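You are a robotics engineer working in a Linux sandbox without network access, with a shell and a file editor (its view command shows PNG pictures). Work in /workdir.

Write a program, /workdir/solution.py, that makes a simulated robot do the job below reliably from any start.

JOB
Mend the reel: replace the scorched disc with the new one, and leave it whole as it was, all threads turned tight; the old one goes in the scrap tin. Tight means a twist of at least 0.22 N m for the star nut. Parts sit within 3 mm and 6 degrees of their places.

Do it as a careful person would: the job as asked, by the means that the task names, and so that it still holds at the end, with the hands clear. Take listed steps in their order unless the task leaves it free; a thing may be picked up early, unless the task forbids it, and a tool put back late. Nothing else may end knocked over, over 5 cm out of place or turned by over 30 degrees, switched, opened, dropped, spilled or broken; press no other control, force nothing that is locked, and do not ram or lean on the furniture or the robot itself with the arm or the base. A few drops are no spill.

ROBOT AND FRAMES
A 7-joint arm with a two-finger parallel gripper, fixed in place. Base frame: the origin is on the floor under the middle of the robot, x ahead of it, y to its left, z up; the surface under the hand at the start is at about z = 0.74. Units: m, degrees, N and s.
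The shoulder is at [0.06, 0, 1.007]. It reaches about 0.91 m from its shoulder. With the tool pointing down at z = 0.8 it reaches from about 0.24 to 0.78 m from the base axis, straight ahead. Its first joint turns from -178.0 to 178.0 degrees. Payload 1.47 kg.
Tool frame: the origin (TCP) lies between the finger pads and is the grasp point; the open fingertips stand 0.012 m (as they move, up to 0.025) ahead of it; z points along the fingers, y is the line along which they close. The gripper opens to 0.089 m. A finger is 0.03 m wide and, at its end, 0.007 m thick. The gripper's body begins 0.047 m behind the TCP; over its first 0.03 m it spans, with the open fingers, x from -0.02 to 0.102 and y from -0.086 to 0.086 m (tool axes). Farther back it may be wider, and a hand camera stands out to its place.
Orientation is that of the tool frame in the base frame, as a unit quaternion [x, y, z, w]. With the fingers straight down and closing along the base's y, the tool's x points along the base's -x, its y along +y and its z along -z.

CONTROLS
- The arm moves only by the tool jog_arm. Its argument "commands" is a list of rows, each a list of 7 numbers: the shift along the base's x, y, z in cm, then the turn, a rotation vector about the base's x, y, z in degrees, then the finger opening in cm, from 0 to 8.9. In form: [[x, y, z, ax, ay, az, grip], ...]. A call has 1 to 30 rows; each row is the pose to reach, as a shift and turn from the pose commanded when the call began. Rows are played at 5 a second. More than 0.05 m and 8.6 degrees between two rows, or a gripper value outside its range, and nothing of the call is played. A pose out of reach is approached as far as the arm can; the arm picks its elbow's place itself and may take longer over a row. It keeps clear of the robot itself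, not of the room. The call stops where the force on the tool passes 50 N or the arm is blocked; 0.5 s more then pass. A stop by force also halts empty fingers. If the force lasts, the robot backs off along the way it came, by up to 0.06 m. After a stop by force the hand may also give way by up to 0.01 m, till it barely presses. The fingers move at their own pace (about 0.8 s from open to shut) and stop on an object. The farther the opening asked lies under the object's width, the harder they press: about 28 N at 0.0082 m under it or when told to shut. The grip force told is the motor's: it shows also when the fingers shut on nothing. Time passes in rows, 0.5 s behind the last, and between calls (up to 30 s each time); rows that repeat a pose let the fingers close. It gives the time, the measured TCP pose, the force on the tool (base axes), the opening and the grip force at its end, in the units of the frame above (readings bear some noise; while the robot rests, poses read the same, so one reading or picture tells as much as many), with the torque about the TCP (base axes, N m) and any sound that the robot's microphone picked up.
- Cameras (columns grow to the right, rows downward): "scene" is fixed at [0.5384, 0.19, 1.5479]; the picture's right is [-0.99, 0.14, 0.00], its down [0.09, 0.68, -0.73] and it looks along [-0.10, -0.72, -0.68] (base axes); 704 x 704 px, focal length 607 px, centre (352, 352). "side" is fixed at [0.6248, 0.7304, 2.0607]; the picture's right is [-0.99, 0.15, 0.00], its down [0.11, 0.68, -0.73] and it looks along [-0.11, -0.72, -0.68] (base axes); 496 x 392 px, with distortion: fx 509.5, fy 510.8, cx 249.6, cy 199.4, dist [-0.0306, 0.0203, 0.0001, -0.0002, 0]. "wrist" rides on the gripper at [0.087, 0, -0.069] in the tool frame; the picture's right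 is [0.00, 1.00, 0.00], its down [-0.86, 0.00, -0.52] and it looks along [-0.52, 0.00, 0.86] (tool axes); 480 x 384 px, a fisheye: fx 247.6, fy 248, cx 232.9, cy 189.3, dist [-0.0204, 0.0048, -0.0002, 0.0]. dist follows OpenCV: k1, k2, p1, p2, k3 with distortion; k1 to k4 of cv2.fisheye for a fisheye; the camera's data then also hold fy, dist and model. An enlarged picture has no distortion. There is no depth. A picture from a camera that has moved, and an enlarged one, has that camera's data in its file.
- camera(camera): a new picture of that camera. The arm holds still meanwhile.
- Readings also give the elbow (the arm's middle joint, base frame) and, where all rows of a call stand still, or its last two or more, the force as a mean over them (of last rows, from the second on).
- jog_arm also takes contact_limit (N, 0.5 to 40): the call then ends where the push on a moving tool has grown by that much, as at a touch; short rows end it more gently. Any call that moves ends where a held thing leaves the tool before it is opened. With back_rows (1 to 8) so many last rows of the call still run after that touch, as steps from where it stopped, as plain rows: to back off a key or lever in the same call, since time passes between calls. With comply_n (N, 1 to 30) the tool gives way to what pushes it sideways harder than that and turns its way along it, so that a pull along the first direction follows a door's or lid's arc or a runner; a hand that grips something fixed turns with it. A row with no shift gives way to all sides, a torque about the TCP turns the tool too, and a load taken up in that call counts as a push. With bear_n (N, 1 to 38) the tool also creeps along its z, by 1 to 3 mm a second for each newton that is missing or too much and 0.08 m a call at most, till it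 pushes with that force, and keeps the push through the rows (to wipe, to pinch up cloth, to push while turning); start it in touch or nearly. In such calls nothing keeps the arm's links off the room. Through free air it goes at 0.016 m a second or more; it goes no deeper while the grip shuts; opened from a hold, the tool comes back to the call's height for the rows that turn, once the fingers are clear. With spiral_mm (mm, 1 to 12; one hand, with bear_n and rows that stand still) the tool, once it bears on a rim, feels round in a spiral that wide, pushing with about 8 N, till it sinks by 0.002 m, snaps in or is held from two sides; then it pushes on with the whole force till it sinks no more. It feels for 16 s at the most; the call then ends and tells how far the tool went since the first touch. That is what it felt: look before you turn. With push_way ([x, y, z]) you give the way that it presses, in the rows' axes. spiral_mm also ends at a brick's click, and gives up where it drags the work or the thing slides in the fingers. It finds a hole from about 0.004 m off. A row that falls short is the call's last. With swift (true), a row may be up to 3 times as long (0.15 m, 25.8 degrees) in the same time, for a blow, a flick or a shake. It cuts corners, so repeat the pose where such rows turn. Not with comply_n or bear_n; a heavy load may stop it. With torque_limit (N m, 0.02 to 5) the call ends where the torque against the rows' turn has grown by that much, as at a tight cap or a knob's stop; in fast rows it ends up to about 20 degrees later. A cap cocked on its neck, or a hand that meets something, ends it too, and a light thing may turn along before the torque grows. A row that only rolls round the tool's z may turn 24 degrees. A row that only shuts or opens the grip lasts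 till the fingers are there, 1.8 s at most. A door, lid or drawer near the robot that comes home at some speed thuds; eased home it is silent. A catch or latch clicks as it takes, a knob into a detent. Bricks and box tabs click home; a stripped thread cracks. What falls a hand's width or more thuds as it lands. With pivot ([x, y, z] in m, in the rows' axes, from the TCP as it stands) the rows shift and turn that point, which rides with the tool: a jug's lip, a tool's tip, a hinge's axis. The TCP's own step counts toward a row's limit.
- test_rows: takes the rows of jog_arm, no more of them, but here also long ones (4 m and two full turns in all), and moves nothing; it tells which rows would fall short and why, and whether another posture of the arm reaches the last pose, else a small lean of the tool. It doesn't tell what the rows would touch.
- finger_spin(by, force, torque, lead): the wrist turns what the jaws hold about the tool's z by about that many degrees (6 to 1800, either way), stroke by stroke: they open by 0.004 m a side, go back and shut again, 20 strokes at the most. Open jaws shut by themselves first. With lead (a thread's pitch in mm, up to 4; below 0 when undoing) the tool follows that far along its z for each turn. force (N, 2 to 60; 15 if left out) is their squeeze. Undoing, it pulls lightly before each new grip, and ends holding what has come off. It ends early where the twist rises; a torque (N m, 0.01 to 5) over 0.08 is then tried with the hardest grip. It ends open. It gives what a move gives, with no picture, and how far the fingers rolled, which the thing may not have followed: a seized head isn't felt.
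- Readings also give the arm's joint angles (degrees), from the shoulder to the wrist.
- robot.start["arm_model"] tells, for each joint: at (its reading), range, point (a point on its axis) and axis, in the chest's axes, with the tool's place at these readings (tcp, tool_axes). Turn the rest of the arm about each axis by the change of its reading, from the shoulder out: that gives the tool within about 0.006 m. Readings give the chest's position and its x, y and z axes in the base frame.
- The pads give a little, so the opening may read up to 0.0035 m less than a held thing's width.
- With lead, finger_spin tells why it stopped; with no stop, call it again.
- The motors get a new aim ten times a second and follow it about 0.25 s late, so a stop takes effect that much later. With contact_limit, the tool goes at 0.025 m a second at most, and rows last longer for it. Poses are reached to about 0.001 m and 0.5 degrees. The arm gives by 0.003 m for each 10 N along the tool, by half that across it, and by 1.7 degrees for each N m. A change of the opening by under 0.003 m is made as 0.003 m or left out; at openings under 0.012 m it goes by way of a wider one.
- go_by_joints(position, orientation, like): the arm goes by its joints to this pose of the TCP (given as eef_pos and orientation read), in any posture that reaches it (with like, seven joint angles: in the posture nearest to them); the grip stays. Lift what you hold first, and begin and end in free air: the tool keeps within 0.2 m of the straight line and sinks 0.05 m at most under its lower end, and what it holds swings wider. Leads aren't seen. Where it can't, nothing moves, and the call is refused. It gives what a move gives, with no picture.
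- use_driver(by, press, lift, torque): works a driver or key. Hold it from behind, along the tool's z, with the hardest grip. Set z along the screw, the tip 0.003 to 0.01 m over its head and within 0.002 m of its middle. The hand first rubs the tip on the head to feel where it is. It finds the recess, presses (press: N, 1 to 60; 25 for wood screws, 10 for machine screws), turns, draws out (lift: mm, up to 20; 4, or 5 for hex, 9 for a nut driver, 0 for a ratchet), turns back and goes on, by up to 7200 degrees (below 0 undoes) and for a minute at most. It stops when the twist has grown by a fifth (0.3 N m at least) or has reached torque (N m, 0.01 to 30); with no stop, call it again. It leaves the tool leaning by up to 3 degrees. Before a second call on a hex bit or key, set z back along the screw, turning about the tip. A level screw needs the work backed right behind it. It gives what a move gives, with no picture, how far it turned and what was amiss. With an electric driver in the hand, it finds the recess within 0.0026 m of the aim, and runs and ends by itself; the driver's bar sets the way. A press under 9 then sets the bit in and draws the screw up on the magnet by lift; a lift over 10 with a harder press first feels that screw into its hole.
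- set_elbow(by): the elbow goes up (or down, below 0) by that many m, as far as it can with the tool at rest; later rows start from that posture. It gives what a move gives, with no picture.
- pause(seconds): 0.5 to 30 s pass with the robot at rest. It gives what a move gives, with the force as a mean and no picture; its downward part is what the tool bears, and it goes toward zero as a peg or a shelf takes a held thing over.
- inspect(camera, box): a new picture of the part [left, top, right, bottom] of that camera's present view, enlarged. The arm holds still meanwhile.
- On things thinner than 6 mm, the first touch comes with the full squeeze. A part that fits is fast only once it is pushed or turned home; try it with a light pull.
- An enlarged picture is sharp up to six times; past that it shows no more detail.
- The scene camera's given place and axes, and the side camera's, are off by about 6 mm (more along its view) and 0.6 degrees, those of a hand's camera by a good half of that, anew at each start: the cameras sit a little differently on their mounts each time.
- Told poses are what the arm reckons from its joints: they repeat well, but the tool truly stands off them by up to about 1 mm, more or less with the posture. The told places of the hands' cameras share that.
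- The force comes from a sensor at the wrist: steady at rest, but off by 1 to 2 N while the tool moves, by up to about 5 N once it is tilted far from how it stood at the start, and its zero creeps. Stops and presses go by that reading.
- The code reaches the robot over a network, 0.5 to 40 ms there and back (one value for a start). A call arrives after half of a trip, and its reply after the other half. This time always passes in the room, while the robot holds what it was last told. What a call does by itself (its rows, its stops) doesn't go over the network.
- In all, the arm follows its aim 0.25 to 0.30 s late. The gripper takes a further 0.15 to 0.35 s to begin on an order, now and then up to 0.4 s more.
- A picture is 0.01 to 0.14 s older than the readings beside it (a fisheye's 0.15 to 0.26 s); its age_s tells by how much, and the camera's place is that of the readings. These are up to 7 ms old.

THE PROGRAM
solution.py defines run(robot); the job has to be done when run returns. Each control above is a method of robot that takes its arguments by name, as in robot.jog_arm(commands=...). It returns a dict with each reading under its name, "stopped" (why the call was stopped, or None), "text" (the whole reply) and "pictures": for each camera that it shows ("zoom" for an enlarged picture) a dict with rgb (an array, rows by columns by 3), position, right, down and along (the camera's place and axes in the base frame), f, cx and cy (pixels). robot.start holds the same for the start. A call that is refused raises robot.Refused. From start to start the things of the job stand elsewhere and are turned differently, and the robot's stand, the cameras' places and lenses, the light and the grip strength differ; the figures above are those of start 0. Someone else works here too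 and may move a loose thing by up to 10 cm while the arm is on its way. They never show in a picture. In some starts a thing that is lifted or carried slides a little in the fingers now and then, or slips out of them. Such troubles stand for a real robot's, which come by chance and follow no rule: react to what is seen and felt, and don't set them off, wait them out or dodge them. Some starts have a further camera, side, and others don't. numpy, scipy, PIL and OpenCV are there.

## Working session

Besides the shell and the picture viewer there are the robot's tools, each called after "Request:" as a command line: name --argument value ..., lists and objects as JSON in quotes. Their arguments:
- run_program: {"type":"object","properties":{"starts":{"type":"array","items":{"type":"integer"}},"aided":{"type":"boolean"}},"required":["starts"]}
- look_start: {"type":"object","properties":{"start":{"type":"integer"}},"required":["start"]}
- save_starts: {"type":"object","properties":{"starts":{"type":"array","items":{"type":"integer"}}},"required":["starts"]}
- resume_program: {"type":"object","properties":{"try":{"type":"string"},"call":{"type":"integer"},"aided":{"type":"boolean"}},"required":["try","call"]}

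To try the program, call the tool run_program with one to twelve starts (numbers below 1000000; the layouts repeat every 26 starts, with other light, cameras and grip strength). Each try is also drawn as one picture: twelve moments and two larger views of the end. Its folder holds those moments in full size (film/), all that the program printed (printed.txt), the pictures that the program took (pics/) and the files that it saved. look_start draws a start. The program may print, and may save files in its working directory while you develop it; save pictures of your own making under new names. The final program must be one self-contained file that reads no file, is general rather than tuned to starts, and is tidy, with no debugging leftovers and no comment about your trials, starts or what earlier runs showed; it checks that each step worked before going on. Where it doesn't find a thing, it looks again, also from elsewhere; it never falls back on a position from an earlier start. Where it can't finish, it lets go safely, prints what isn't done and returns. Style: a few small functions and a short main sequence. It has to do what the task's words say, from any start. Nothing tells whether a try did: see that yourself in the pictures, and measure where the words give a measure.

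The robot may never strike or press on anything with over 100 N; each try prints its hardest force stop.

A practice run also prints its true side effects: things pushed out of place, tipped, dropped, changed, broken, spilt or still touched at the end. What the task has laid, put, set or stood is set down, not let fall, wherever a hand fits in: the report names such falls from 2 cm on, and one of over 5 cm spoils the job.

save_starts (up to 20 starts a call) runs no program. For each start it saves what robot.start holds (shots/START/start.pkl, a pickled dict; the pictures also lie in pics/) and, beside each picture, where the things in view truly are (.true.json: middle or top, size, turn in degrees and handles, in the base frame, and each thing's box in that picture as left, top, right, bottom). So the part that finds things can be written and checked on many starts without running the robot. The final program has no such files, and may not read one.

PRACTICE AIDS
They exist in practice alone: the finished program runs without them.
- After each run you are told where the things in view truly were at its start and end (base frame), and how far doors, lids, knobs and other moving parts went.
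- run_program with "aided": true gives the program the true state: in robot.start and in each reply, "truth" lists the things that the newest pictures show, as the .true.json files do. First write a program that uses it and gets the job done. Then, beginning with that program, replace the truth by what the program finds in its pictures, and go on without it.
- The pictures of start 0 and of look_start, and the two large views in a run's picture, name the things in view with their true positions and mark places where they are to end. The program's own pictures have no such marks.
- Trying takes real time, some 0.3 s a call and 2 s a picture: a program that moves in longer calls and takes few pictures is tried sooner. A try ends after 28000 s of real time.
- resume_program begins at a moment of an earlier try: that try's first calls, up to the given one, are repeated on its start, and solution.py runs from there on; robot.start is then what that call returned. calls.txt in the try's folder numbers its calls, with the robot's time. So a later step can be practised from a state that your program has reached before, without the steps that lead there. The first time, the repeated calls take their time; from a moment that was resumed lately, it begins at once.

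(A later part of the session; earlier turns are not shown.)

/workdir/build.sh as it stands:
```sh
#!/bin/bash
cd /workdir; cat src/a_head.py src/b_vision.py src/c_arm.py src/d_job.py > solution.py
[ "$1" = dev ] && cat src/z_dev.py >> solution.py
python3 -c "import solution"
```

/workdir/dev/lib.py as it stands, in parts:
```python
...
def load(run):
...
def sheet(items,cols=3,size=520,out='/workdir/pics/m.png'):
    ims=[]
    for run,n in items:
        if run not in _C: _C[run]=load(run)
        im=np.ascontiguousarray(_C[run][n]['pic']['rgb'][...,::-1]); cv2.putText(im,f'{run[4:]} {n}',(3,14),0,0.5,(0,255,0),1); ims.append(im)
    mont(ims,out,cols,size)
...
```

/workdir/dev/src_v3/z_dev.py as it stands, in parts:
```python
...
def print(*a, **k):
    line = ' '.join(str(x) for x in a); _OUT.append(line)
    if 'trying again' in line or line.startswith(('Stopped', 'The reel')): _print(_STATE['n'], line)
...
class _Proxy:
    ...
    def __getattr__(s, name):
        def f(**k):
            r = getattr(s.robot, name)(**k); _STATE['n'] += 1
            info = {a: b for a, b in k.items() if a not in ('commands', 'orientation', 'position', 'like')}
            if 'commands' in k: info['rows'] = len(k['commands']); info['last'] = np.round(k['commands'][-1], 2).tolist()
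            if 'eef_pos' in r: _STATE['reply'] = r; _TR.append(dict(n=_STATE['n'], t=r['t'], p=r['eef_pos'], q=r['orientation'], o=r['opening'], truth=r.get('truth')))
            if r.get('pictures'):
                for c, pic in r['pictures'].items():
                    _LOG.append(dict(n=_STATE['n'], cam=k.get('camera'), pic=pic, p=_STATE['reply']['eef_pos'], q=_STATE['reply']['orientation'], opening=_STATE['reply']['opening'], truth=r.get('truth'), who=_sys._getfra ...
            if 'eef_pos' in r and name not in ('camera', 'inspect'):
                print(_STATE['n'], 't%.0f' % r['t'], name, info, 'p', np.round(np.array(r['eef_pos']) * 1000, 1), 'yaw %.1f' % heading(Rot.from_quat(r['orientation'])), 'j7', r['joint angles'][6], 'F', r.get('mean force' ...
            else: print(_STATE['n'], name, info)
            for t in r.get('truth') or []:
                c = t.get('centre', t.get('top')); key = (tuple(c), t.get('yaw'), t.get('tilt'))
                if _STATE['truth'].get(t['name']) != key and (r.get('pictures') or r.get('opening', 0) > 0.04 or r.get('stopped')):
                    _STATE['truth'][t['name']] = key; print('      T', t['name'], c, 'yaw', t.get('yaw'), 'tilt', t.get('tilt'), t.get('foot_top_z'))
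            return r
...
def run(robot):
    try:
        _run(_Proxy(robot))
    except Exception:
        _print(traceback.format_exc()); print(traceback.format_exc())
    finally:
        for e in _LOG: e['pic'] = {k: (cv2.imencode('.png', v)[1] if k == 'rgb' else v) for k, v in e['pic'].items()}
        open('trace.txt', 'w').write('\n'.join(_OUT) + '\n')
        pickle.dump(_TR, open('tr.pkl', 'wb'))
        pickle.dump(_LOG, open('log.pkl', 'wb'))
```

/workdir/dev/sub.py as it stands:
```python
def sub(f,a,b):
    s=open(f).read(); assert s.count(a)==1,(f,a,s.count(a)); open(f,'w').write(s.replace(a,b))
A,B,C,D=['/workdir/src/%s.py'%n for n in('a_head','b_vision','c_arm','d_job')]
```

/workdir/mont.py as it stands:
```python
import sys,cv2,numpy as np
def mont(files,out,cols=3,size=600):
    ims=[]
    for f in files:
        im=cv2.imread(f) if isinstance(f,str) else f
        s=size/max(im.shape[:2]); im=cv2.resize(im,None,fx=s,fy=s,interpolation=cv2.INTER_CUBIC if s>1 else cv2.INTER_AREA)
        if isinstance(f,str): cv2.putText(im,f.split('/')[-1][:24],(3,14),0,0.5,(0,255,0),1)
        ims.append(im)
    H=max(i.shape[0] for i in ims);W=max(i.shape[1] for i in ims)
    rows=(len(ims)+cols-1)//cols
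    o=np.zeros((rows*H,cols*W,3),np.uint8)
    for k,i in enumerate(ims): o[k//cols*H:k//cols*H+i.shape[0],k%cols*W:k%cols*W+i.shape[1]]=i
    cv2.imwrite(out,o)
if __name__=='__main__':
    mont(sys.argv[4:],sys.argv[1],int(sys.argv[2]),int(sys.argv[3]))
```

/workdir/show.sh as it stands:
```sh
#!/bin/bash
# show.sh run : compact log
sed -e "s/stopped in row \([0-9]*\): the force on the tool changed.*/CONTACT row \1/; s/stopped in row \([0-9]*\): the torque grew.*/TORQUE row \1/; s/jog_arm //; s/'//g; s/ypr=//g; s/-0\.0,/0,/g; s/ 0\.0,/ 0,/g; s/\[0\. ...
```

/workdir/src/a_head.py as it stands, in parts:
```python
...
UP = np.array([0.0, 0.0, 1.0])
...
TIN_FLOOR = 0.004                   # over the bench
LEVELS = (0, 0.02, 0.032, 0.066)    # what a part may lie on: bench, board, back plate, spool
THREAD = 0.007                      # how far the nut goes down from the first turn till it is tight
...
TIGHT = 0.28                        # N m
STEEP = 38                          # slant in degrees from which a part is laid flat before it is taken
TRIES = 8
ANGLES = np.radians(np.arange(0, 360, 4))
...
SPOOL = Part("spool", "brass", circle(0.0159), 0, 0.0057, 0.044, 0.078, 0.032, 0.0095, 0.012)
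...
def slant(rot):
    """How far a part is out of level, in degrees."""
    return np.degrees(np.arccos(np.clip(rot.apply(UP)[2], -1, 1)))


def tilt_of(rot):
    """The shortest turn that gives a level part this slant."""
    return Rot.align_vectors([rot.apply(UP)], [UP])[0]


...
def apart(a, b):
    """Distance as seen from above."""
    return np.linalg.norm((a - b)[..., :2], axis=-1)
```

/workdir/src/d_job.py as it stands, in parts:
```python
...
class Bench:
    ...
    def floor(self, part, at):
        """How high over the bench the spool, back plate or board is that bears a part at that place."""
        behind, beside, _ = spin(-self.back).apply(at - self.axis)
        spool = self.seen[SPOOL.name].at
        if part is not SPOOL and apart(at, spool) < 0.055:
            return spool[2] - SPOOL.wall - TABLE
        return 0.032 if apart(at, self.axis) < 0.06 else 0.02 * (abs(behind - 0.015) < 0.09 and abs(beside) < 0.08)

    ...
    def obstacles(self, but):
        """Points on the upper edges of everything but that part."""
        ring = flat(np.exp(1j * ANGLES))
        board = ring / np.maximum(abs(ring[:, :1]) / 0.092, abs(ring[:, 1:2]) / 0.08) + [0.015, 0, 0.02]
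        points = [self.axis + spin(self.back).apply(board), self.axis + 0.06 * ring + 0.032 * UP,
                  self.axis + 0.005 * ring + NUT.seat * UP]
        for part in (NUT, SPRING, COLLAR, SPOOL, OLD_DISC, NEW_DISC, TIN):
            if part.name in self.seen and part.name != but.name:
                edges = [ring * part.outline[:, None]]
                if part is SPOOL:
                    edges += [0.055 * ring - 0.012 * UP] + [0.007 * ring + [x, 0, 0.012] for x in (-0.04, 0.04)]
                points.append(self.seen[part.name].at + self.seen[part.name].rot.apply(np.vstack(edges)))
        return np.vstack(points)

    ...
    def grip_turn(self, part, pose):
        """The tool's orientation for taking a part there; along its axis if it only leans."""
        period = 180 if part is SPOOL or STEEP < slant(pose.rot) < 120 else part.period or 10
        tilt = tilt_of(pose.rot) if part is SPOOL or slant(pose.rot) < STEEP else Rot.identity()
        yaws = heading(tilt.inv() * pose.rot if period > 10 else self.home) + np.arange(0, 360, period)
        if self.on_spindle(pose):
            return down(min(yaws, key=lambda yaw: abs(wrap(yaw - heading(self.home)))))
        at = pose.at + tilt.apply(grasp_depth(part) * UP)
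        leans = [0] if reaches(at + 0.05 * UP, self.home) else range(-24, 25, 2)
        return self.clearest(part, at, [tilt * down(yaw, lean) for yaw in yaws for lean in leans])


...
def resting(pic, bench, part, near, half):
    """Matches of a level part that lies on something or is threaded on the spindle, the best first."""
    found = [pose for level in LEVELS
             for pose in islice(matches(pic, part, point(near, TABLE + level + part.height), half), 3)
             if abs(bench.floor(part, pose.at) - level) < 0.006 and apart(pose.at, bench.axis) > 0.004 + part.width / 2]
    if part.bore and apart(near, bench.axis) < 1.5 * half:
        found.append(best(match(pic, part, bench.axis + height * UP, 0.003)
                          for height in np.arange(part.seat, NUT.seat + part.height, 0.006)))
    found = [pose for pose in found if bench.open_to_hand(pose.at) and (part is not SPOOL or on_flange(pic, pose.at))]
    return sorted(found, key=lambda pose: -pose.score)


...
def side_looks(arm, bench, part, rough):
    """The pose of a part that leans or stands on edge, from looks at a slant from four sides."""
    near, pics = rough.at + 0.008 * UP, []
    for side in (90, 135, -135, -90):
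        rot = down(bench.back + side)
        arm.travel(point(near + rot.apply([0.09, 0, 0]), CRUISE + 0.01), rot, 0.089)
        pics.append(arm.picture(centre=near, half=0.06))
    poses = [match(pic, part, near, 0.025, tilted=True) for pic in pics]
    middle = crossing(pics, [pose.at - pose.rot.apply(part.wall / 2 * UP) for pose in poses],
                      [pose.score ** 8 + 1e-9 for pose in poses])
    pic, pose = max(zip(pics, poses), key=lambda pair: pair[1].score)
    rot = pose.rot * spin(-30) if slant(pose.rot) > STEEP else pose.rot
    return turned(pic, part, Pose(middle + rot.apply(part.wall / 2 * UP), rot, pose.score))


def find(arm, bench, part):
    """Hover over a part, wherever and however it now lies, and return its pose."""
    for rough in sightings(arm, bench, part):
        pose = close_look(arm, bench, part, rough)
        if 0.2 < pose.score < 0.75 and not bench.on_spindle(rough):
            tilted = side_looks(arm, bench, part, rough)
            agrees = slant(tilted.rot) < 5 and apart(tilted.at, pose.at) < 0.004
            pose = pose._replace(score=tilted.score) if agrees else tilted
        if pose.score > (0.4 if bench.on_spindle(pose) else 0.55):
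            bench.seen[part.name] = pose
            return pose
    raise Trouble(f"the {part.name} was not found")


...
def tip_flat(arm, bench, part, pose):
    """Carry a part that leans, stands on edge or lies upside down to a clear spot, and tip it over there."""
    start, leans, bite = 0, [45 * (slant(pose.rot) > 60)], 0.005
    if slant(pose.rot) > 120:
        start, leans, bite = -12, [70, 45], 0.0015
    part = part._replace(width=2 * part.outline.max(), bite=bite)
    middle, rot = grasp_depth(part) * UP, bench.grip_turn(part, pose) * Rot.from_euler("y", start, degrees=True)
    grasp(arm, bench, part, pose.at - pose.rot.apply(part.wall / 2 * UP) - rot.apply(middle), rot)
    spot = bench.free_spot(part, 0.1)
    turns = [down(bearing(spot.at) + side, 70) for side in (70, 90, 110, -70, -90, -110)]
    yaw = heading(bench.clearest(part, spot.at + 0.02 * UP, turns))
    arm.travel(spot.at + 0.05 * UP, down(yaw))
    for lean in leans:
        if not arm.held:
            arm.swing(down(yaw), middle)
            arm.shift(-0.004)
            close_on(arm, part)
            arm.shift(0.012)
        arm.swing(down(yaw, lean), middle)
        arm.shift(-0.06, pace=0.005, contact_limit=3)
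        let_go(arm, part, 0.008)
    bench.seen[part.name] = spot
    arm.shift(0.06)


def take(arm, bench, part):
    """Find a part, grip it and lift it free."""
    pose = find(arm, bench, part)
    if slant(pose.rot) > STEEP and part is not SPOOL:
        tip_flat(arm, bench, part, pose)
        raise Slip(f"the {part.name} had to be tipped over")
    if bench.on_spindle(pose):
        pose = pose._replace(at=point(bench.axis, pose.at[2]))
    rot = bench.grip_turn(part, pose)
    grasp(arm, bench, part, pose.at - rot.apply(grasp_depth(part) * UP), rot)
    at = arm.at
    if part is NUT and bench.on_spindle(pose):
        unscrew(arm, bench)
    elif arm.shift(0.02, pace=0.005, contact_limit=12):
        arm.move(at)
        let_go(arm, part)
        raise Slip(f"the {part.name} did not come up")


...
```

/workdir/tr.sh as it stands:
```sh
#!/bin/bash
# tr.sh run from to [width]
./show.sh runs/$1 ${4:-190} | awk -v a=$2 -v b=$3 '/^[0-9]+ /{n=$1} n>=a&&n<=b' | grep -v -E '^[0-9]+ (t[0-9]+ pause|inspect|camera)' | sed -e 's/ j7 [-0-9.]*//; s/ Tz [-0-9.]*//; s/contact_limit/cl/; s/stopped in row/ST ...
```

```bash
cd /workdir; ./tr.sh 022_start9 618 633 190; echo; ./tr.sh 022_start9 1568 1585 230; echo; ./tr.sh 022_start4 426 438 230
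```

```text
   > side_looks (star nut,Pose([ 649.8 -231.4  756. ] [50.  0.  0.] s=0.70)) -> Pose([ 652.9 -226.2  771.2] [48.7 25.7 16.1] s=0.76)
620 t925 {rows: 1, last: [0, 0, 0, 0, 0, 0, 5.5]} p [ 585.4 -295.1  915. ] yaw -134.8 F [-0.64, -0.68, -1.28] o 0.0547  
621 t930 {rows: 17, last: [1.48, 4.73, -0.5, 12.8, 12.82, 119.11, 5.5]} p [ 600.4 -247.1  910.5] yaw -15.8 F [-1.0, -1.0, -1.5] o 0.0547  
622 t933 {rows: 17, last: [1.48, 4.73, -0.5, 42.06, 20.66, 110.99, 5.5]} p [ 615.2 -200.1  904.8] yaw 105.4 F [-0.8, -0.8, -1.7] o 0.0547  
623 t938 {cl: 10, rows: 3, last: [1.32, -0.48, -9.87, 0, 0, 0, 5.5]} p [ 627.8 -204.9  806.1] yaw 105.1 F [-0.9, -0.8, -1.2] o 0.0547  
624 t939 {cl: 4, rows: 9, last: [2.88, -1.95, -2.6, 0, 0, 0, 5.5]} p [ 633.6 -208.8  800.6] yaw 105.1 F [-0.8, -0.9, -1.3] o 0.0547  out of reach, approached as
625 t940 {rows: 1, last: [0, 0, 0.15, 0, 0, 0, 5.5]} p [ 633.4 -208.6  802.5] yaw 105.2 F [-0.8, -0.8, -1.4] o 0.0547  
626 t941 {rows: 3, last: [-1.69, 0.62, 10.29, 0, 0, 0, 5.5]} p [ 617.5 -202.6  905.8] yaw 105.1 F [-1.0, -0.9, -1.3] o 0.0547  
627 t942 {rows: 1, last: [0.06, 0.87, 0, -0.01, 0.08, -0.05, 5.5]} p [ 617.3 -192.9  905.2] yaw 105.1 F [-1.0, -1.0, -1.3] o 0.0547  
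628 t946 {cl: 10, rows: 3, last: [1.51, -0.53, -9.87, 0, 0, 0, 5.5]} p [ 632.3 -199.1  806.8] yaw 105.2 F [-0.9, -0.9, -1.1] o 0.0547  
629 t947 {cl: 4, rows: 8, last: [2.33, -1.7, -2.6, 0, 0, 0, 5.5]} p [ 634.7 -201.   802.6] yaw 105.1 F [-1.1, -0.6, -1.1] o 0.0547  out of reach, approached as 
630 t948 {rows: 1, last: [0, 0, 0.15, 0, 0, 0, 5.5]} p [ 635.2 -201.1  804.1] yaw 105.2 F [-0.6, -1.0, -1.6] o 0.0547  
631 t950 {rows: 2, last: [0, 0, 0, 0, 0, 0, 2.9]} p [ 635.2 -201.3  804.6] yaw 105.2 F [-0.88, -0.96, -1.22] o 0.0288  
632 t951 {rows: 1, last: [0, 0, 0, 0, 0, 0, 5.5]} p [ 635.1 -201.3  804.5] yaw 105.2 F [-0.87, -0.99, -1.24] o 0.0547  
the fingers missed the star nut; trying again
633 t952 {rows: 3, last: [-1.7, 0.59, 10.09, 0, 0, 0, 8.9]} p [ 618.5 -194.8  905.6] yaw 105.2 F [-1.0, -1.4, -1.3] o 0.0887  

1568 t2389 {cl: 10, rows: 3, last: [0.11, 0, -10.0, 0, 0, 0, 6.4]} p [ 438.7 -366.9  805. ] yaw 45.2 F [-1.7, -1.7, -1.0] o 0.0641  
   > resting (scorched disc,[ 0.4391 -0.3672  0.75  ],0.0250) -> (Pose([ 438.  -366.1  750. ] [0. 0. 0.] s=0.91),Pose([ 463.2 -354.1  750. ] [0. 0. 0.] s=0.02))
   > close_look (scorched disc,Pose([ 439.1 -367.2  750. ] [0. 0. 0.] s=0.89)) -> Pose([ 438.2 -367.1  749.9] [ 0. -0.  0.] s=0.91)
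1571 t2391 {cl: 10, rows: 2, last: [0.85, 0.96, -0.94, -10.64, 10.57, 0, 5.98]} p [ 446.5 -357.9  795.7] yaw 45.0 F [-1.7, -1.7, -1.3] o 0.0596  
1572 t2393 {cl: 4, rows: 6, last: [-0.55, -0.55, -2.9, 0, 0, 0, 5.98]} p [ 441.4 -363.2  766.4] yaw 45.0 F [-1.3, -1.4, -1.3] o 0.0596  
1573 t2394 {rows: 2, last: [0, 0, 0, 0, 0, 0, 3.38]} p [ 441.4 -363.2  766.9] yaw 44.9 F [-1.58, -1.42, -0.05] o 0.0439  
      T scorched disc [0.438, -0.367, 0.745] yaw -137.0 tilt 0 [0.74, 0.75]
1574 t2396 {rows: 4, last: [0, 0, 13.83, 0, 0, 0, 3.38]} p [ 441.2 -361.9  905.2] yaw 45.1 F [-1.4, -1.6, -1.1] o 0.0439  
      T scorched disc [0.438, -0.366, 0.883] yaw -136.0 tilt 0 [0.878, 0.888]
1575 t2397 {rows: 4, last: [-10.28, -0.47, 0, 9.37, -11.75, -13.16, 3.38]} p [ 338.1 -367.3  904.8] yaw 31.8 F [-1.6, -2.0, -1.1] o 0.0439  
      T scorched disc [0.339, -0.367, 0.883] yaw -150.0 tilt 15 [0.872, 0.893]
1576 t2402 {cl: 10, rows: 3, last: [0, 0, -10.5, 0, 0, 0, 3.38]} p [ 338.3 -366.8  800. ] yaw 31.9 F [-1.4, -1.7, -0.8] o 0.0439  
      T scorched disc [0.339, -0.367, 0.777] yaw -150.0 tilt 15 [0.766, 0.788]
1577 t2403 {cl: 15, rows: 9, last: [-1.7, -1.06, -1.38, 36.51, -58.55, 0, 3.38]} p [ 330.7 -372.4  797.9] yaw 32.1 F [-1.1, -1.6, -1.3] o 0.0439  out of reach, approached as far as the arm can: row 4 (
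      T scorched disc [0.34, -0.367, 0.778] yaw -150.0 tilt 42 [0.759, 0.797]
1579 t2405 {cl: 3, rows: 20, last: [0, 0, -10.0, 0, 0, 0, 3.38]} p [ 331.3 -371.7  778.2] yaw 32.0 F [-1.0, -1.7, -1.4] o 0.0439 CONTACT row 6
      T scorched disc [0.341, -0.366, 0.759] yaw -150.0 tilt 32 [0.742, 0.775]
1580 t2406 {rows: 1, last: [0, 0, 0, 0, 0, 0, 5.98]} p [ 331.3 -371.7  778.3] yaw 32.0 F [-1.34, -1.64, -1.06] o 0.0599  
      T scorched disc [0.347, -0.365, 0.745] yaw -151.0 tilt 0 [0.74, 0.75]
1581 t2407 {rows: 2, last: [0, 0, 6.0, 0, 0, 0, 5.98]} p [ 330.4 -372.2  837.7] yaw 32.1 F [-1.5, -1.0, -1.2] o 0.0599  
#### make new disc edge
1582 t2408 {rows: 2, last: [0, 0, 6.68, 0, 0, 0, 8.9]} p [ 330.4 -372.5  905. ] yaw 32.1 F [-1.5, -1.6, -1.2] o 0.0887  
1583 t2410 {rows: 6, last: [12.94, -8.72, 0, -17.05, 21.66, 12.91, 8.9]} p [ 421.6 -432.6  905.3] yaw 41.4 F [-1.6, -1.9, -1.5] o 0.0887  out of reach, approached as far as the arm can: row 5 (row 5: joint 1 at i
1585 t2411 {rows: 2, last: [0, 0, 6.0, 0, 0, 0, 8.9]} p [ 422.7 -431.1  935.9] yaw 42.0 F [-1.8, -1.8, -0.9] o 0.0887  out of reach, approached as far as the arm can: row 2 (row 2: joint 1 at its end (1 is at the

   > resting (spring pack,[0.5682 0.3874 0.7535],0.0250) -> (Pose([567.5 388.  753.5] [0. 0. 0.] s=0.83),Pose([568.8 402.  753.5] [0. 0. 0.] s=0.22))
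   > close_look (spring pack,Pose([568.2 387.4 753.5] [0. 0. 0.] s=0.83)) -> Pose([567.6 388.2 753.4] [ 0. -0.  0.] s=0.83)
428 t668 {cl: 10, rows: 2, last: [-0.09, 1.45, -0.98, -14.99, -0.37, 0, 4.14]} p [567.9 401.1 798.4] yaw 91.5 F [-0.1, -0.5, 0.8] o 0.0413  
429 t671 {cl: 4, rows: 7, last: [0.02, -0.78, -2.9, 0, 0, 0, 4.14]} p [567.2 394.  769.8] yaw 91.5 F [-0.2, -0.3, 0.7] o 0.0413  
430 t672 {rows: 2, last: [0, 0, 0, 0, 0, 0, 1.54]} p [567.3 394.1 769.9] yaw 91.5 F [-0.06, -0.26, 0.77] o 0.0236  
431 t674 {rows: 4, last: [0, 0, 13.53, 0, 0, 0, 1.54]} p [567.1 394.3 905. ] yaw 91.5 F [-0.4, -0.3, 0.6] o 0.0236  
432 t678 {rows: 20, last: [-2.2, 4.33, 0, 6.62, -18.62, -142.63, 1.54]} p [545.6 437.8 904.7] yaw -52.1 F [0.2, -0.2, 0.1] o 0.0236  
433 t683 {cl: 10, rows: 3, last: [0, 0, -10.15, 0, 0, 0, 1.54]} p [545.3 437.7 803. ] yaw -52.2 F [0.5, -0.4, 0.0] o 0.0236  
434 t685 {cl: 15, rows: 9, last: [-1.31, 1.69, -1.47, -54.57, -42.23, 0, 1.54]} p [532.1 453.6 790.3] yaw -52.6 F [0.5, -0.9, 2.2] o 0.0236  out of reach, approached as far as the arm can: row 9 (row 9:
      T spring pack [0.545, 0.437, 0.78] yaw 123.0 tilt 78 [0.766, 0.794]
436 t687 {cl: 3, rows: 20, last: [0, 0, -10.0, 0, 0, 0, 1.54]} p [532.2 452.2 770.5] yaw -51.9 F [0.1, -0.6, 2.3] o 0.0236  out of reach, approached as far as the arm can: row 5 (row 5: the arm is stret
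437 t688 {rows: 1, last: [0, 0, 0, 0, 0, 0, 4.14]} p [532.2 452.2 770.5] yaw -51.9 F [0.21, -0.59, 2.49] o 0.0413  
      T spring pack [0.546, 0.441, 0.752] yaw -141.0 tilt 90 [0.736, 0.767]
438 t689 {rows: 2, last: [0, 0, 6.0, 0, 0, 0, 4.14]} p [532.  451.6 830.4] yaw -51.5 F [0.7, -0.5, 2.6] o 0.0413  
===== shift_part (.,.,thrust collar,park)
```

```bash
cd /workdir; grep -E '^(624|1577|1583) ' runs/022_start9/trace.txt | cut -c1-700; grep -E '^434 ' runs/022_start4/trace.txt | cut -c1-600; grep -E '^(1575|1576|1582) ' runs/022_start9/calls.txt | cut -c1-300; python3 - <<'E'
exec(open('/workdir/dev/lib.py').read())
L=load('022_start20'); ks=[k for k in L if L[k]['who']=='side_looks']; a=ks[:4]
k2=[k for k in L if 1890<k<1897]
L9=load('022_start9'); b=[k for k in L9 if L9[k]['who']=='side_looks' and 600<k<620]
sheet([('022_start20',k) for k in a+k2]+[('022_start9',k) for k in b[:2]],4,320)
E
```

```text
624 t939 jog_arm {'contact_limit': 4, 'rows': 9, 'last': [2.88, -1.95, -2.6, 0.0, -0.0, -0.0, 5.5]} p [ 633.6 -208.8  800.6] yaw 105.1 j7 -113.1 F [-0.8, -0.9, -1.3] Tz -0.06 o 0.0547  out of reach, approached as far as the arm can: row 3 (row 3: the arm is stretched; short by 0.006 m and 0.0 degrees)
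1577 t2403 jog_arm {'contact_limit': 15, 'rows': 9, 'last': [-1.7, -1.06, -1.38, 36.51, -58.55, -0.0, 3.38]} p [ 330.7 -372.4  797.9] yaw 32.1 j7 -148.0 F [-1.1, -1.6, -1.3] Tz 0.07 o 0.0439  out of reach, approached as far as the arm can: row 4 (row 4: joint 1 at its end (1 is at the shoulder); short by 0.002 m and 3.0 degrees)
1583 t2410 jog_arm {'rows': 6, 'last': [12.94, -8.72, 0.0, -17.05, 21.66, 12.91, 8.9]} p [ 421.6 -432.6  905.3] yaw 41.4 j7 -131.2 F [-1.6, -1.9, -1.5] Tz 0.03 o 0.0887  out of reach, approached as far as the arm can: row 5 (row 5: joint 1 at its end (1 is at the shoulder); short by 0.021 m and 4.0 degrees)
434 t685 jog_arm {'contact_limit': 15, 'rows': 9, 'last': [-1.31, 1.69, -1.47, -54.57, -42.23, 0.0, 1.54]} p [532.1 453.6 790.3] yaw -52.6 j7 117.6 F [0.5, -0.9, 2.2] Tz 0.05 o 0.0236  out of reach, approached as far as the arm can: row 9 (row 9: the arm is stretched; short by 0.003 m and 6.0 degrees)
1575 2397.0 s jog_arm
1576 2401.7 s jog_arm
1582 2408.5 s jog_arm
```

View /workdir/pics/m.png

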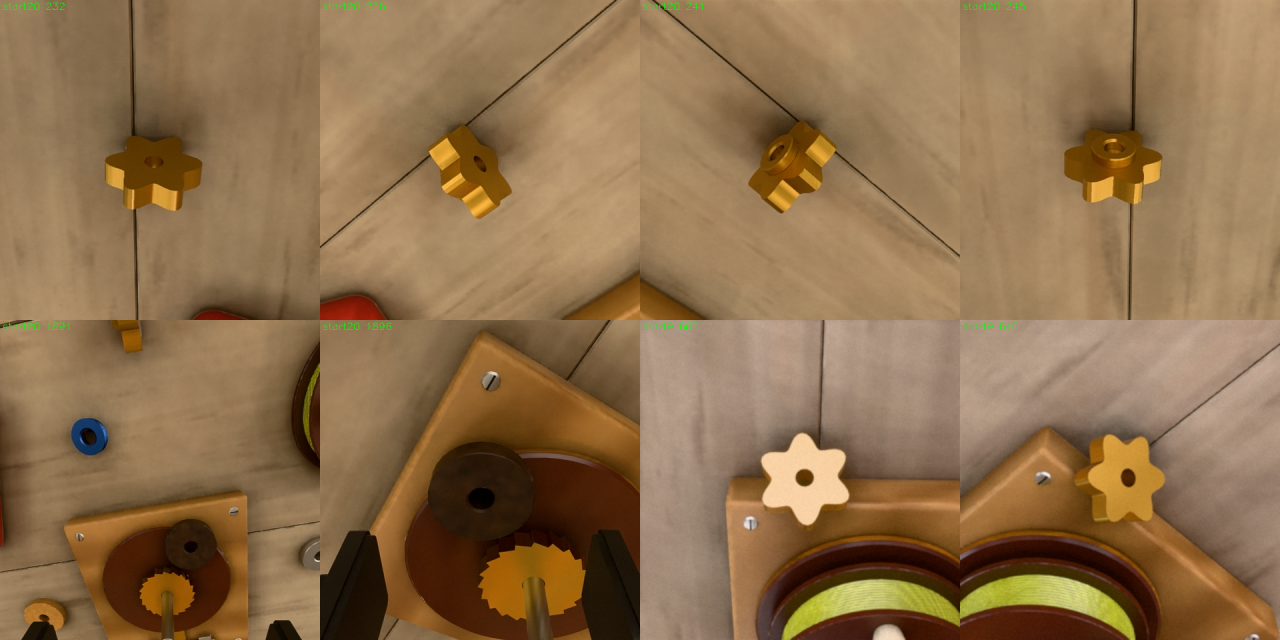

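```bash
cd /workdir; python3 - <<'E'
import pickle,glob,numpy as np
for r in ['022_start9','021_start12']:
    t=pickle.load(open(f'runs/{r}/tr.pkl','rb')); print(r,t[0].keys())
E
grep -c . runs/022_start9/calls.txt; sed -n 1,3p runs/022_start9/calls.txt; grep -l 'out of reach' runs/0{15,16,17,21}_*/trace.txt; grep -h 'out of reach' runs/0{15,16,17,21}_*/trace.txt | sed -E 's/.*out of reach//' | cut -c1-160 | head; grep -h 'out of reach' runs/0{18,19,20,22}_*/trace.txt | sed -E 's/.*\(row [0-9]+: ([^;]*);.*/\1/' | sort | uniq -c
```

```text
022_start9 dict_keys(['n', 't', 'p', 'q', 'o', 'truth'])
021_start12 dict_keys(['n', 't', 'p', 'q', 'o', 'truth'])
1585
1 1.0 s pause
2 1.0 s camera
3 2.1 s pause
      1 <run_path>.Slip: the way was cut short (out of reach)
      3 joint 1 at its end (1 is at the shoulder)
     29 the arm is stretchedgrep: runs/015_*/trace.txt: No such file or directory
grep: runs/015_*/trace.txt: No such file or directory
```

```bash
cd /workdir; python3 - <<'E'
exec(open('/workdir/dev/sub.py').read())
Z='/workdir/src/z_dev.py'
sub(Z,"o=r['opening'], truth","o=r['opening'], j=r['joint angles'], truth")
sub(Z,"        for e in _LOG:","        _J = np.array([t['j'] for t in _TR]); _print('joints', ' '.join('%d..%d' % p for p in zip(_J.min(0), _J.max(0))))\n        for e in _LOG:")
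sub(A,"LEVELS = (0, 0.02, 0.032, 0.066)    # what a part may lie on: bench, board, back plate, spool","LEVELS = (0, 0.02, 0.028, 0.032, 0.066)     # bench, board, back plate, spool on the bench and on the spindle")
sub(D,"return 0.032 if apart(at, self.axis) < 0.06","return 0.028 if apart(at, self.axis) < 0.06")
sub(D,"0.06 * ring + 0.032 * UP","0.06 * ring + 0.028 * UP")
sub(D,"abs(bench.floor(part, pose.at) - level) < 0.006","abs(bench.floor(part, pose.at) - level) < 0.003")
sub(A,"STEEP = 38                          # slant in degrees from which a part is laid flat before it is taken\n","LEVEL = 5                           # degrees of slant up to which a part counts as lying flat\n")
sub(D,'''along its axis if it only leans."""
        period = 180 if part is SPOOL or STEEP < slant(pose.rot) < 120 else part.period or 10
        tilt = tilt_of(pose.rot) if part is SPOOL or slant(pose.rot) < STEEP else Rot.identity()
''','''across its level diameter if it leans."""
        period = 180 if part is SPOOL or LEVEL < slant(pose.rot) < 120 else part.period or 10
        tilt = tilt_of(pose.rot) if part is SPOOL else Rot.identity()
''')
sub(D,"if slant(pose.rot) > STEEP else pose.rot","if slant(pose.rot) > LEVEL else pose.rot")
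sub(D,"if slant(pose.rot) > STEEP and part is not SPOOL","if slant(pose.rot) > LEVEL and part is not SPOOL")
sub(D,"slant(tilted.rot) < 5 and","slant(tilted.rot) < LEVEL and")
sub(D,"width=2 * part.outline.max(), bite=bite","width=part.width / 2 + part.outline.max(), bite=bite")
E
grep -n 'heading(tilt' src/d_job.py
```

```text
82:        yaws = heading(tilt.inv() * pose.rot if period > 10 else self.home) + np.arange(0, 360, period)
```

```bash
cd /workdir; ./build.sh dev
```

```text
(no output)
```

Request:
run_program --starts '[26,27,28,29,30,31,32,33,34,35,36,37]' --aided true

```text
start 26: the program ran to its end; ended at 649 s after 422 calls; force stops 0; side effects: none; picture: runs/023_start26/film.png
truly, at the start (base frame, m): new disc middle [0.414, -0.455, 0.745], turned 172.0 degrees; reel spool middle [0.538, -0.396, 0.802], turned -135.0 degrees; thrust collar middle [0.538, -0.396, 0.823], turned -135.0 degrees; spring pack middle [0.538, -0.396, 0.834], turned -135.0 degrees; star nut middle [0.538, -0.396, 0.849], turned -135.0 degrees; scrap top [0.457, -0.653, 0.744], turned -98.0 degrees
truly, at the end (base frame, m): new disc middle [0.537, -0.395, 0.786], turned -168.0 degrees; reel spool middle [0.537, -0.396, 0.802], turned -135.0 degrees; thrust collar middle [0.537, -0.395, 0.823], turned -134.0 degrees; spring pack middle [0.538, -0.395, 0.834], turned -134.0 degrees; star nut middle [0.538, -0.396, 0.849], turned -27.0 degrees; scorched disc middle [0.458, -0.653, 0.749], turned -35.0 degrees; scrap top [0.457, -0.653, 0.744], turned -98.0 degrees; leaflet middle [0.798, -0.544, 0.873], turned -133.0 degrees; scrap tin middle [0.457, -0.653, 0.751], turned -98.0 degrees
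421 The reel is mended, and the scorched disc is in the scrap tin.
joints -52..-9 -15..74 -41..23 35..131 -5..42 31..82 -146..159

start 27: the program ran to its end; ended at 652 s after 439 calls; force stops 0; side effects: none; picture: runs/023_start27/film.png
truly, at the start (base frame, m): new disc middle [0.613, -0.003, 0.745], turned 113.0 degrees; reel spool middle [0.66, 0.2, 0.802], turned -90.0 degrees; thrust collar middle [0.66, 0.2, 0.823], turned -90.0 degrees; spring pack middle [0.66, 0.2, 0.834], turned -90.0 degrees; star nut middle [0.66, 0.2, 0.849], turned -90.0 degrees; scrap top [0.717, -0.026, 0.744], turned -96.0 degrees
truly, at the end (base frame, m): new disc middle [0.66, 0.2, 0.786], turned 113.0 degrees; reel spool middle [0.66, 0.2, 0.802], turned -90.0 degrees; thrust collar middle [0.66, 0.2, 0.823], turned -89.0 degrees; spring pack middle [0.66, 0.2, 0.834], turned -90.0 degrees; star nut middle [0.66, 0.2, 0.849], turned 28.0 degrees; scorched disc middle [0.715, -0.026, 0.749], turned 21.0 degrees; scrap top [0.717, -0.026, 0.744], turned -96.0 degrees; scrap tin middle [0.717, -0.026, 0.751], turned -96.0 degrees; leaflet middle [0.98, 0.098, 0.873], turned -90.0 degrees
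438 The reel is mended, and the scorched disc is in the scrap tin.
joints -2..47 -12..56 -42..27 67..135 -16..36 33..83 -142..142

start 28: the program ran to its end; ended at 688 s after 431 calls; force stops 0; side effects: none; picture: runs/023_start28/film.png
truly, at the start (base frame, m): new disc middle [0.777, 0.052, 0.745], turned -147.0 degrees; reel spool middle [0.66, 0.2, 0.802], turned -90.0 degrees; thrust collar middle [0.66, 0.2, 0.823], turned -90.0 degrees; star nut middle [0.66, 0.2, 0.849], turned -90.0 degrees; scrap top [0.662, -0.096, 0.744], turned -85.0 degrees; scrap tin middle [0.662, -0.096, 0.751], turned -85.0 degrees
truly, at the end (base frame, m): new disc middle [0.66, 0.2, 0.786], turned 145.0 degrees; reel spool middle [0.66, 0.2, 0.802], turned -89.0 degrees; thrust collar middle [0.66, 0.2, 0.823], turned -90.0 degrees; spring pack middle [0.66, 0.201, 0.834], turned 139.0 degrees; star nut middle [0.66, 0.2, 0.849], turned 32.0 degrees; scorched disc middle [0.663, -0.096, 0.749], turned -180.0 degrees; scrap top [0.662, -0.096, 0.744], turned -85.0 degrees; leaflet middle [0.978, 0.226, 0.873], turned -79.0 degrees; scrap tin middle [0.662, -0.096, 0.751], turned -85.0 degrees
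430 The reel is mended, and the scorched disc is in the scrap tin.
joints -77..32 -47..71 -24..43 34..135 -21..30 34..95 -152..138

start 29: the program ran to its end; ended at 646 s after 423 calls; force stops 0; side effects: none; picture: runs/023_start29/film.png
truly, at the start (base frame, m): new disc middle [0.638, 0.117, 0.745], turned -14.0 degrees; reel spool middle [0.66, 0.3, 0.802], turned -90.0 degrees; thrust collar middle [0.66, 0.3, 0.823], turned -90.0 degrees; spring pack middle [0.66, 0.3, 0.834], turned -90.0 degrees; star nut middle [0.66, 0.3, 0.849], turned -90.0 degrees; scrap top [0.764, 0.028, 0.744], turned -123.0 degrees
truly, at the end (base frame, m): new disc middle [0.66, 0.3, 0.786], turned -14.0 degrees; reel spool middle [0.66, 0.3, 0.802], turned -90.0 degrees; thrust collar middle [0.661, 0.3, 0.823], turned -110.0 degrees; spring pack middle [0.66, 0.3, 0.834], turned -90.0 degrees; star nut middle [0.66, 0.3, 0.849], turned 41.0 degrees; scorched disc middle [0.764, 0.028, 0.749], turned -20.0 degrees; scrap top [0.764, 0.028, 0.744], turned -123.0 degrees; leaflet middle [0.931, 0.355, 0.873], turned -106.0 degrees; scrap tin middle [0.764, 0.028, 0.751], turned -123.0 degrees
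422 The reel is mended, and the scorched disc is in the scrap tin.
joints -3..50 -12..63 -42..30 34..141 -21..34 32..88 -155..121

start 30: the program ran to its end; ended at 744 s after 485 calls; force stops 0; side effects: none; picture: runs/023_start30/film.png
truly, at the start (base frame, m): new disc middle [0.664, 0.108, 0.745], turned 79.0 degrees; reel spool middle [0.66, 0.25, 0.802], turned -90.0 degrees; thrust collar middle [0.66, 0.25, 0.823], turned -90.0 degrees; spring pack middle [0.66, 0.25, 0.834], turned -90.0 degrees; star nut middle [0.66, 0.25, 0.849], turned -90.0 degrees; scrap top [0.665, -0.085, 0.744], turned -115.0 degrees
truly, at the end (base frame, m): new disc middle [0.66, 0.25, 0.786], turned 79.0 degrees; reel spool middle [0.66, 0.25, 0.802], turned -89.0 degrees; thrust collar middle [0.66, 0.25, 0.823], turned -90.0 degrees; spring pack middle [0.66, 0.25, 0.834], turned 97.0 degrees; star nut middle [0.66, 0.25, 0.849], turned 37.0 degrees; scorched disc middle [0.668, -0.084, 0.749], turned -60.0 degrees; scrap top [0.665, -0.085, 0.744], turned -115.0 degrees; leaflet middle [0.892, 0.255, 0.873], turned -87.0 degrees; scrap tin middle [0.665, -0.085, 0.751], turned -115.0 degrees
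257 the spool left the fingers; trying again
321 the spring pack left the fingers; trying again
360 the spring pack had to be tipped over; trying again
484 The reel is mended, and the scorched disc is in the scrap tin.
joints -6..85 -12..56 -44..16 58..124 -24..32 33..83 -155..149

start 31: the program ran to its end; ended at 655 s after 423 calls; force stops 0; side effects: none; picture: runs/023_start31/film.png
truly, at the start (base frame, m): new disc middle [0.706, 0.015, 0.745], turned 112.0 degrees; reel spool middle [0.66, 0.2, 0.802], turned -90.0 degrees; thrust collar middle [0.66, 0.2, 0.823], turned -90.0 degrees; spring pack middle [0.66, 0.2, 0.834], turned -90.0 degrees; star nut middle [0.66, 0.2, 0.849], turned -90.0 degrees; scrap top [0.712, -0.13, 0.744], turned -55.0 degrees
truly, at the end (base frame, m): new disc middle [0.66, 0.2, 0.786], turned 42.0 degrees; reel spool middle [0.659, 0.2, 0.802], turned -90.0 degrees; thrust collar middle [0.66, 0.2, 0.823], turned -90.0 degrees; spring pack middle [0.66, 0.2, 0.834], turned 150.0 degrees; star nut middle [0.66, 0.2, 0.849], turned 33.0 degrees; scorched disc middle [0.708, -0.133, 0.749], turned 10.0 degrees; scrap top [0.712, -0.13, 0.744], turned -55.0 degrees; leaflet middle [0.913, 0.285, 0.873], turned -80.0 degrees; scrap tin middle [0.712, -0.13, 0.751], turned -55.0 degrees
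422 The reel is mended, and the scorched disc is in the scrap tin.
joints -23..88 -44..54 -42..32 65..135 -29..26 33..103 -149..147

start 32: the program ran to its end; ended at 746 s after 484 calls; force stops 0; side effects: none; picture: runs/023_start32/film.png
truly, at the start (base frame, m): new disc middle [0.61, -0.404, 0.745], turned -170.0 degrees; reel spool middle [0.714, -0.219, 0.802], turned -135.0 degrees; thrust collar middle [0.714, -0.219, 0.823], turned -135.0 degrees; spring pack middle [0.714, -0.219, 0.834], turned -135.0 degrees; star nut middle [0.714, -0.219, 0.849], turned -135.0 degrees; scrap top [0.493, -0.306, 0.744], turned 14.0 degrees; scrap tin middle [0.493, -0.306, 0.751], turned 14.0 degrees
truly, at the end (base frame, m): new disc middle [0.714, -0.219, 0.786], turned 123.0 degrees; reel spool middle [0.715, -0.219, 0.802], turned -135.0 degrees; thrust collar middle [0.715, -0.219, 0.823], turned -139.0 degrees; spring pack middle [0.714, -0.218, 0.834], turned -160.0 degrees; star nut middle [0.714, -0.219, 0.849], turned 117.0 degrees; scorched disc middle [0.495, -0.3, 0.749], turned -125.0 degrees; scrap top [0.493, -0.306, 0.744], turned 14.0 degrees; scrap tin middle [0.493, -0.306, 0.751], turned 14.0 degrees; leaflet middle [0.941, -0.454, 0.873], turned -119.0 degrees
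347 the star nut left the fingers; trying again
391 the star nut had to be tipped over; trying again
483 The reel is mended, and the scorched disc is in the scrap tin.
joints -58..26 -8..60 -28..24 38..135 -71..24 35..91 -148..169

start 33: the program ran to its end; ended at 943 s after 592 calls; force stops 0; side effects: none; picture: runs/023_start33/film.png
truly, at the start (base frame, m): new disc middle [0.597, 0.091, 0.745], turned -71.0 degrees; reel spool middle [0.66, 0.3, 0.802], turned -90.0 degrees; thrust collar middle [0.66, 0.3, 0.823], turned -90.0 degrees; spring pack middle [0.66, 0.3, 0.834], turned -90.0 degrees; star nut middle [0.66, 0.3, 0.849], turned -90.0 degrees; scrap top [0.722, 0.026, 0.744], turned -96.0 degrees; scrap tin middle [0.722, 0.026, 0.751], turned -96.0 degrees
truly, at the end (base frame, m): new disc middle [0.66, 0.3, 0.786], turned -75.0 degrees; reel spool middle [0.66, 0.301, 0.802], turned -90.0 degrees; thrust collar middle [0.661, 0.3, 0.823], turned -171.0 degrees; spring pack middle [0.66, 0.3, 0.834], turned -126.0 degrees; star nut middle [0.66, 0.3, 0.849], turned -32.0 degrees; scorched disc middle [0.716, 0.028, 0.749], turned 66.0 degrees; scrap top [0.722, 0.026, 0.744], turned -96.0 degrees; leaflet middle [0.937, 0.237, 0.873], turned -95.0 degrees; scrap tin middle [0.722, 0.026, 0.751], turned -96.0 degrees
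200 the scorched disc left the fingers; trying again
213 the fingers missed the scorched disc; trying again
225 the fingers missed the scorched disc; trying again
235 the fingers missed the scorched disc; trying again
249 the fingers missed the scorched disc; trying again
267 the fingers missed the scorched disc; trying again
364 the spool does not sit in its place; trying again
402 the thrust collar left the fingers; trying again
480 the star nut did not catch the thread; trying again
591 The reel is mended, and the scorched disc is in the scrap tin.
joints -13..79 -49..68 -50..35 33..141 -35..25 30..95 -149..114

start 34: the program ran to its end; ended at 702 s after 458 calls; force stops 0; side effects: none; picture: runs/023_start34/film.png
truly, at the start (base frame, m): new disc middle [0.564, 0.013, 0.745], turned -113.0 degrees; reel spool middle [0.66, 0.2, 0.802], turned -90.0 degrees; thrust collar middle [0.66, 0.2, 0.823], turned -90.0 degrees; spring pack middle [0.66, 0.2, 0.834], turned -90.0 degrees; star nut middle [0.66, 0.2, 0.849], turned -90.0 degrees; scrap top [0.682, -0.024, 0.744], turned -64.0 degrees
truly, at the end (base frame, m): new disc middle [0.66, 0.201, 0.786], turned -152.0 degrees; reel spool middle [0.66, 0.2, 0.802], turned -89.0 degrees; thrust collar middle [0.66, 0.2, 0.823], turned -109.0 degrees; spring pack middle [0.66, 0.2, 0.834], turned -89.0 degrees; star nut middle [0.66, 0.2, 0.849], turned 36.0 degrees; scorched disc middle [0.681, -0.024, 0.749], turned 19.0 degrees; scrap top [0.682, -0.024, 0.744], turned -64.0 degrees; scrap tin middle [0.682, -0.024, 0.751], turned -64.0 degrees; leaflet middle [0.987, 0.206, 0.873], turned -107.0 degrees
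457 The reel is mended, and the scorched disc is in the scrap tin.
joints -63..56 -15..60 -45..80 65..136 -49..33 31..84 -127..149

start 35: the program ran to its end; ended at 661 s after 441 calls; force stops 0; side effects: none; picture: runs/023_start35/film.png
truly, at the start (base frame, m): new disc middle [0.449, -0.453, 0.745], turned 146.0 degrees; reel spool middle [0.608, -0.325, 0.802], turned -135.0 degrees; thrust collar middle [0.608, -0.325, 0.823], turned -135.0 degrees; spring pack middle [0.608, -0.325, 0.834], turned -135.0 degrees; star nut middle [0.608, -0.325, 0.849], turned -135.0 degrees; scrap top [0.429, -0.624, 0.744], turned -130.0 degrees
truly, at the end (base frame, m): new disc middle [0.608, -0.325, 0.786], turned 146.0 degrees; reel spool middle [0.609, -0.326, 0.802], turned -135.0 degrees; thrust collar middle [0.608, -0.325, 0.823], turned -155.0 degrees; spring pack middle [0.608, -0.325, 0.834], turned -126.0 degrees; star nut middle [0.608, -0.325, 0.849], turned -15.0 degrees; scorched disc middle [0.43, -0.625, 0.749], turned -35.0 degrees; scrap top [0.429, -0.624, 0.744], turned -130.0 degrees; leaflet middle [0.865, -0.576, 0.873], turned -127.0 degrees; scrap tin middle [0.429, -0.624, 0.751], turned -130.0 degrees
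314 the fingers missed the spring pack; trying again
440 The reel is mended, and the scorched disc is in the scrap tin.
joints -119..-5 -56..71 -38..52 32..125 -10..46 32..114 -131..146

start 36: the program ran to its end; ended at 684 s after 441 calls; force stops 0; side effects: none; picture: runs/023_start36/film.png
truly, at the start (base frame, m): new disc middle [0.493, 0.044, 0.745], turned 40.0 degrees; reel spool middle [0.66, 0.2, 0.802], turned -90.0 degrees; thrust collar middle [0.66, 0.2, 0.823], turned -90.0 degrees; spring pack middle [0.66, 0.2, 0.834], turned -90.0 degrees; star nut middle [0.66, 0.2, 0.849], turned -90.0 degrees; scrap top [0.75, -0.017, 0.744], turned 101.0 degrees
truly, at the end (base frame, m): new disc middle [0.66, 0.2, 0.786], turned 40.0 degrees; reel spool middle [0.66, 0.2, 0.802], turned -89.0 degrees; thrust collar middle [0.66, 0.2, 0.823], turned -90.0 degrees; spring pack middle [0.66, 0.2, 0.834], turned 150.0 degrees; star nut middle [0.66, 0.2, 0.849], turned 29.0 degrees; scorched disc middle [0.749, -0.016, 0.749], turned 20.0 degrees; scrap top [0.75, -0.017, 0.744], turned 101.0 degrees; leaflet middle [0.929, 0.307, 0.873], turned -83.0 degrees; scrap tin middle [0.75, -0.017, 0.751], turned 101.0 degrees
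440 The reel is mended, and the scorched disc is in the scrap tin.
joints -7..63 -19..61 -30..35 44..136 -18..28 29..82 -130..149

start 37: the program ran to its end; ended at 648 s after 428 calls; force stops 0; side effects: none; picture: runs/023_start37/film.png
truly, at the start (base frame, m): new disc middle [0.36, -0.437, 0.745], turned -49.0 degrees; reel spool middle [0.538, -0.396, 0.802], turned -135.0 degrees; thrust collar middle [0.538, -0.396, 0.823], turned -135.0 degrees; spring pack middle [0.538, -0.396, 0.834], turned -135.0 degrees; star nut middle [0.538, -0.396, 0.849], turned -135.0 degrees; scrap top [0.398, -0.593, 0.744], turned -46.0 degrees
truly, at the end (base frame, m): new disc middle [0.538, -0.396, 0.786], turned -49.0 degrees; reel spool middle [0.538, -0.396, 0.802], turned -135.0 degrees; thrust collar middle [0.538, -0.396, 0.823], turned -135.0 degrees; spring pack middle [0.537, -0.396, 0.834], turned -134.0 degrees; star nut middle [0.538, -0.396, 0.849], turned -40.0 degrees; scorched disc middle [0.402, -0.592, 0.749], turned -135.0 degrees; scrap top [0.398, -0.593, 0.744], turned -46.0 degrees; leaflet middle [0.79, -0.546, 0.873], turned -151.0 degrees; scrap tin middle [0.398, -0.593, 0.751], turned -46.0 degrees
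427 The reel is mended, and the scorched disc is in the scrap tin.
joints -58..-11 -7..56 -38..9 54..131 -6..27 31..91 -143..122
```

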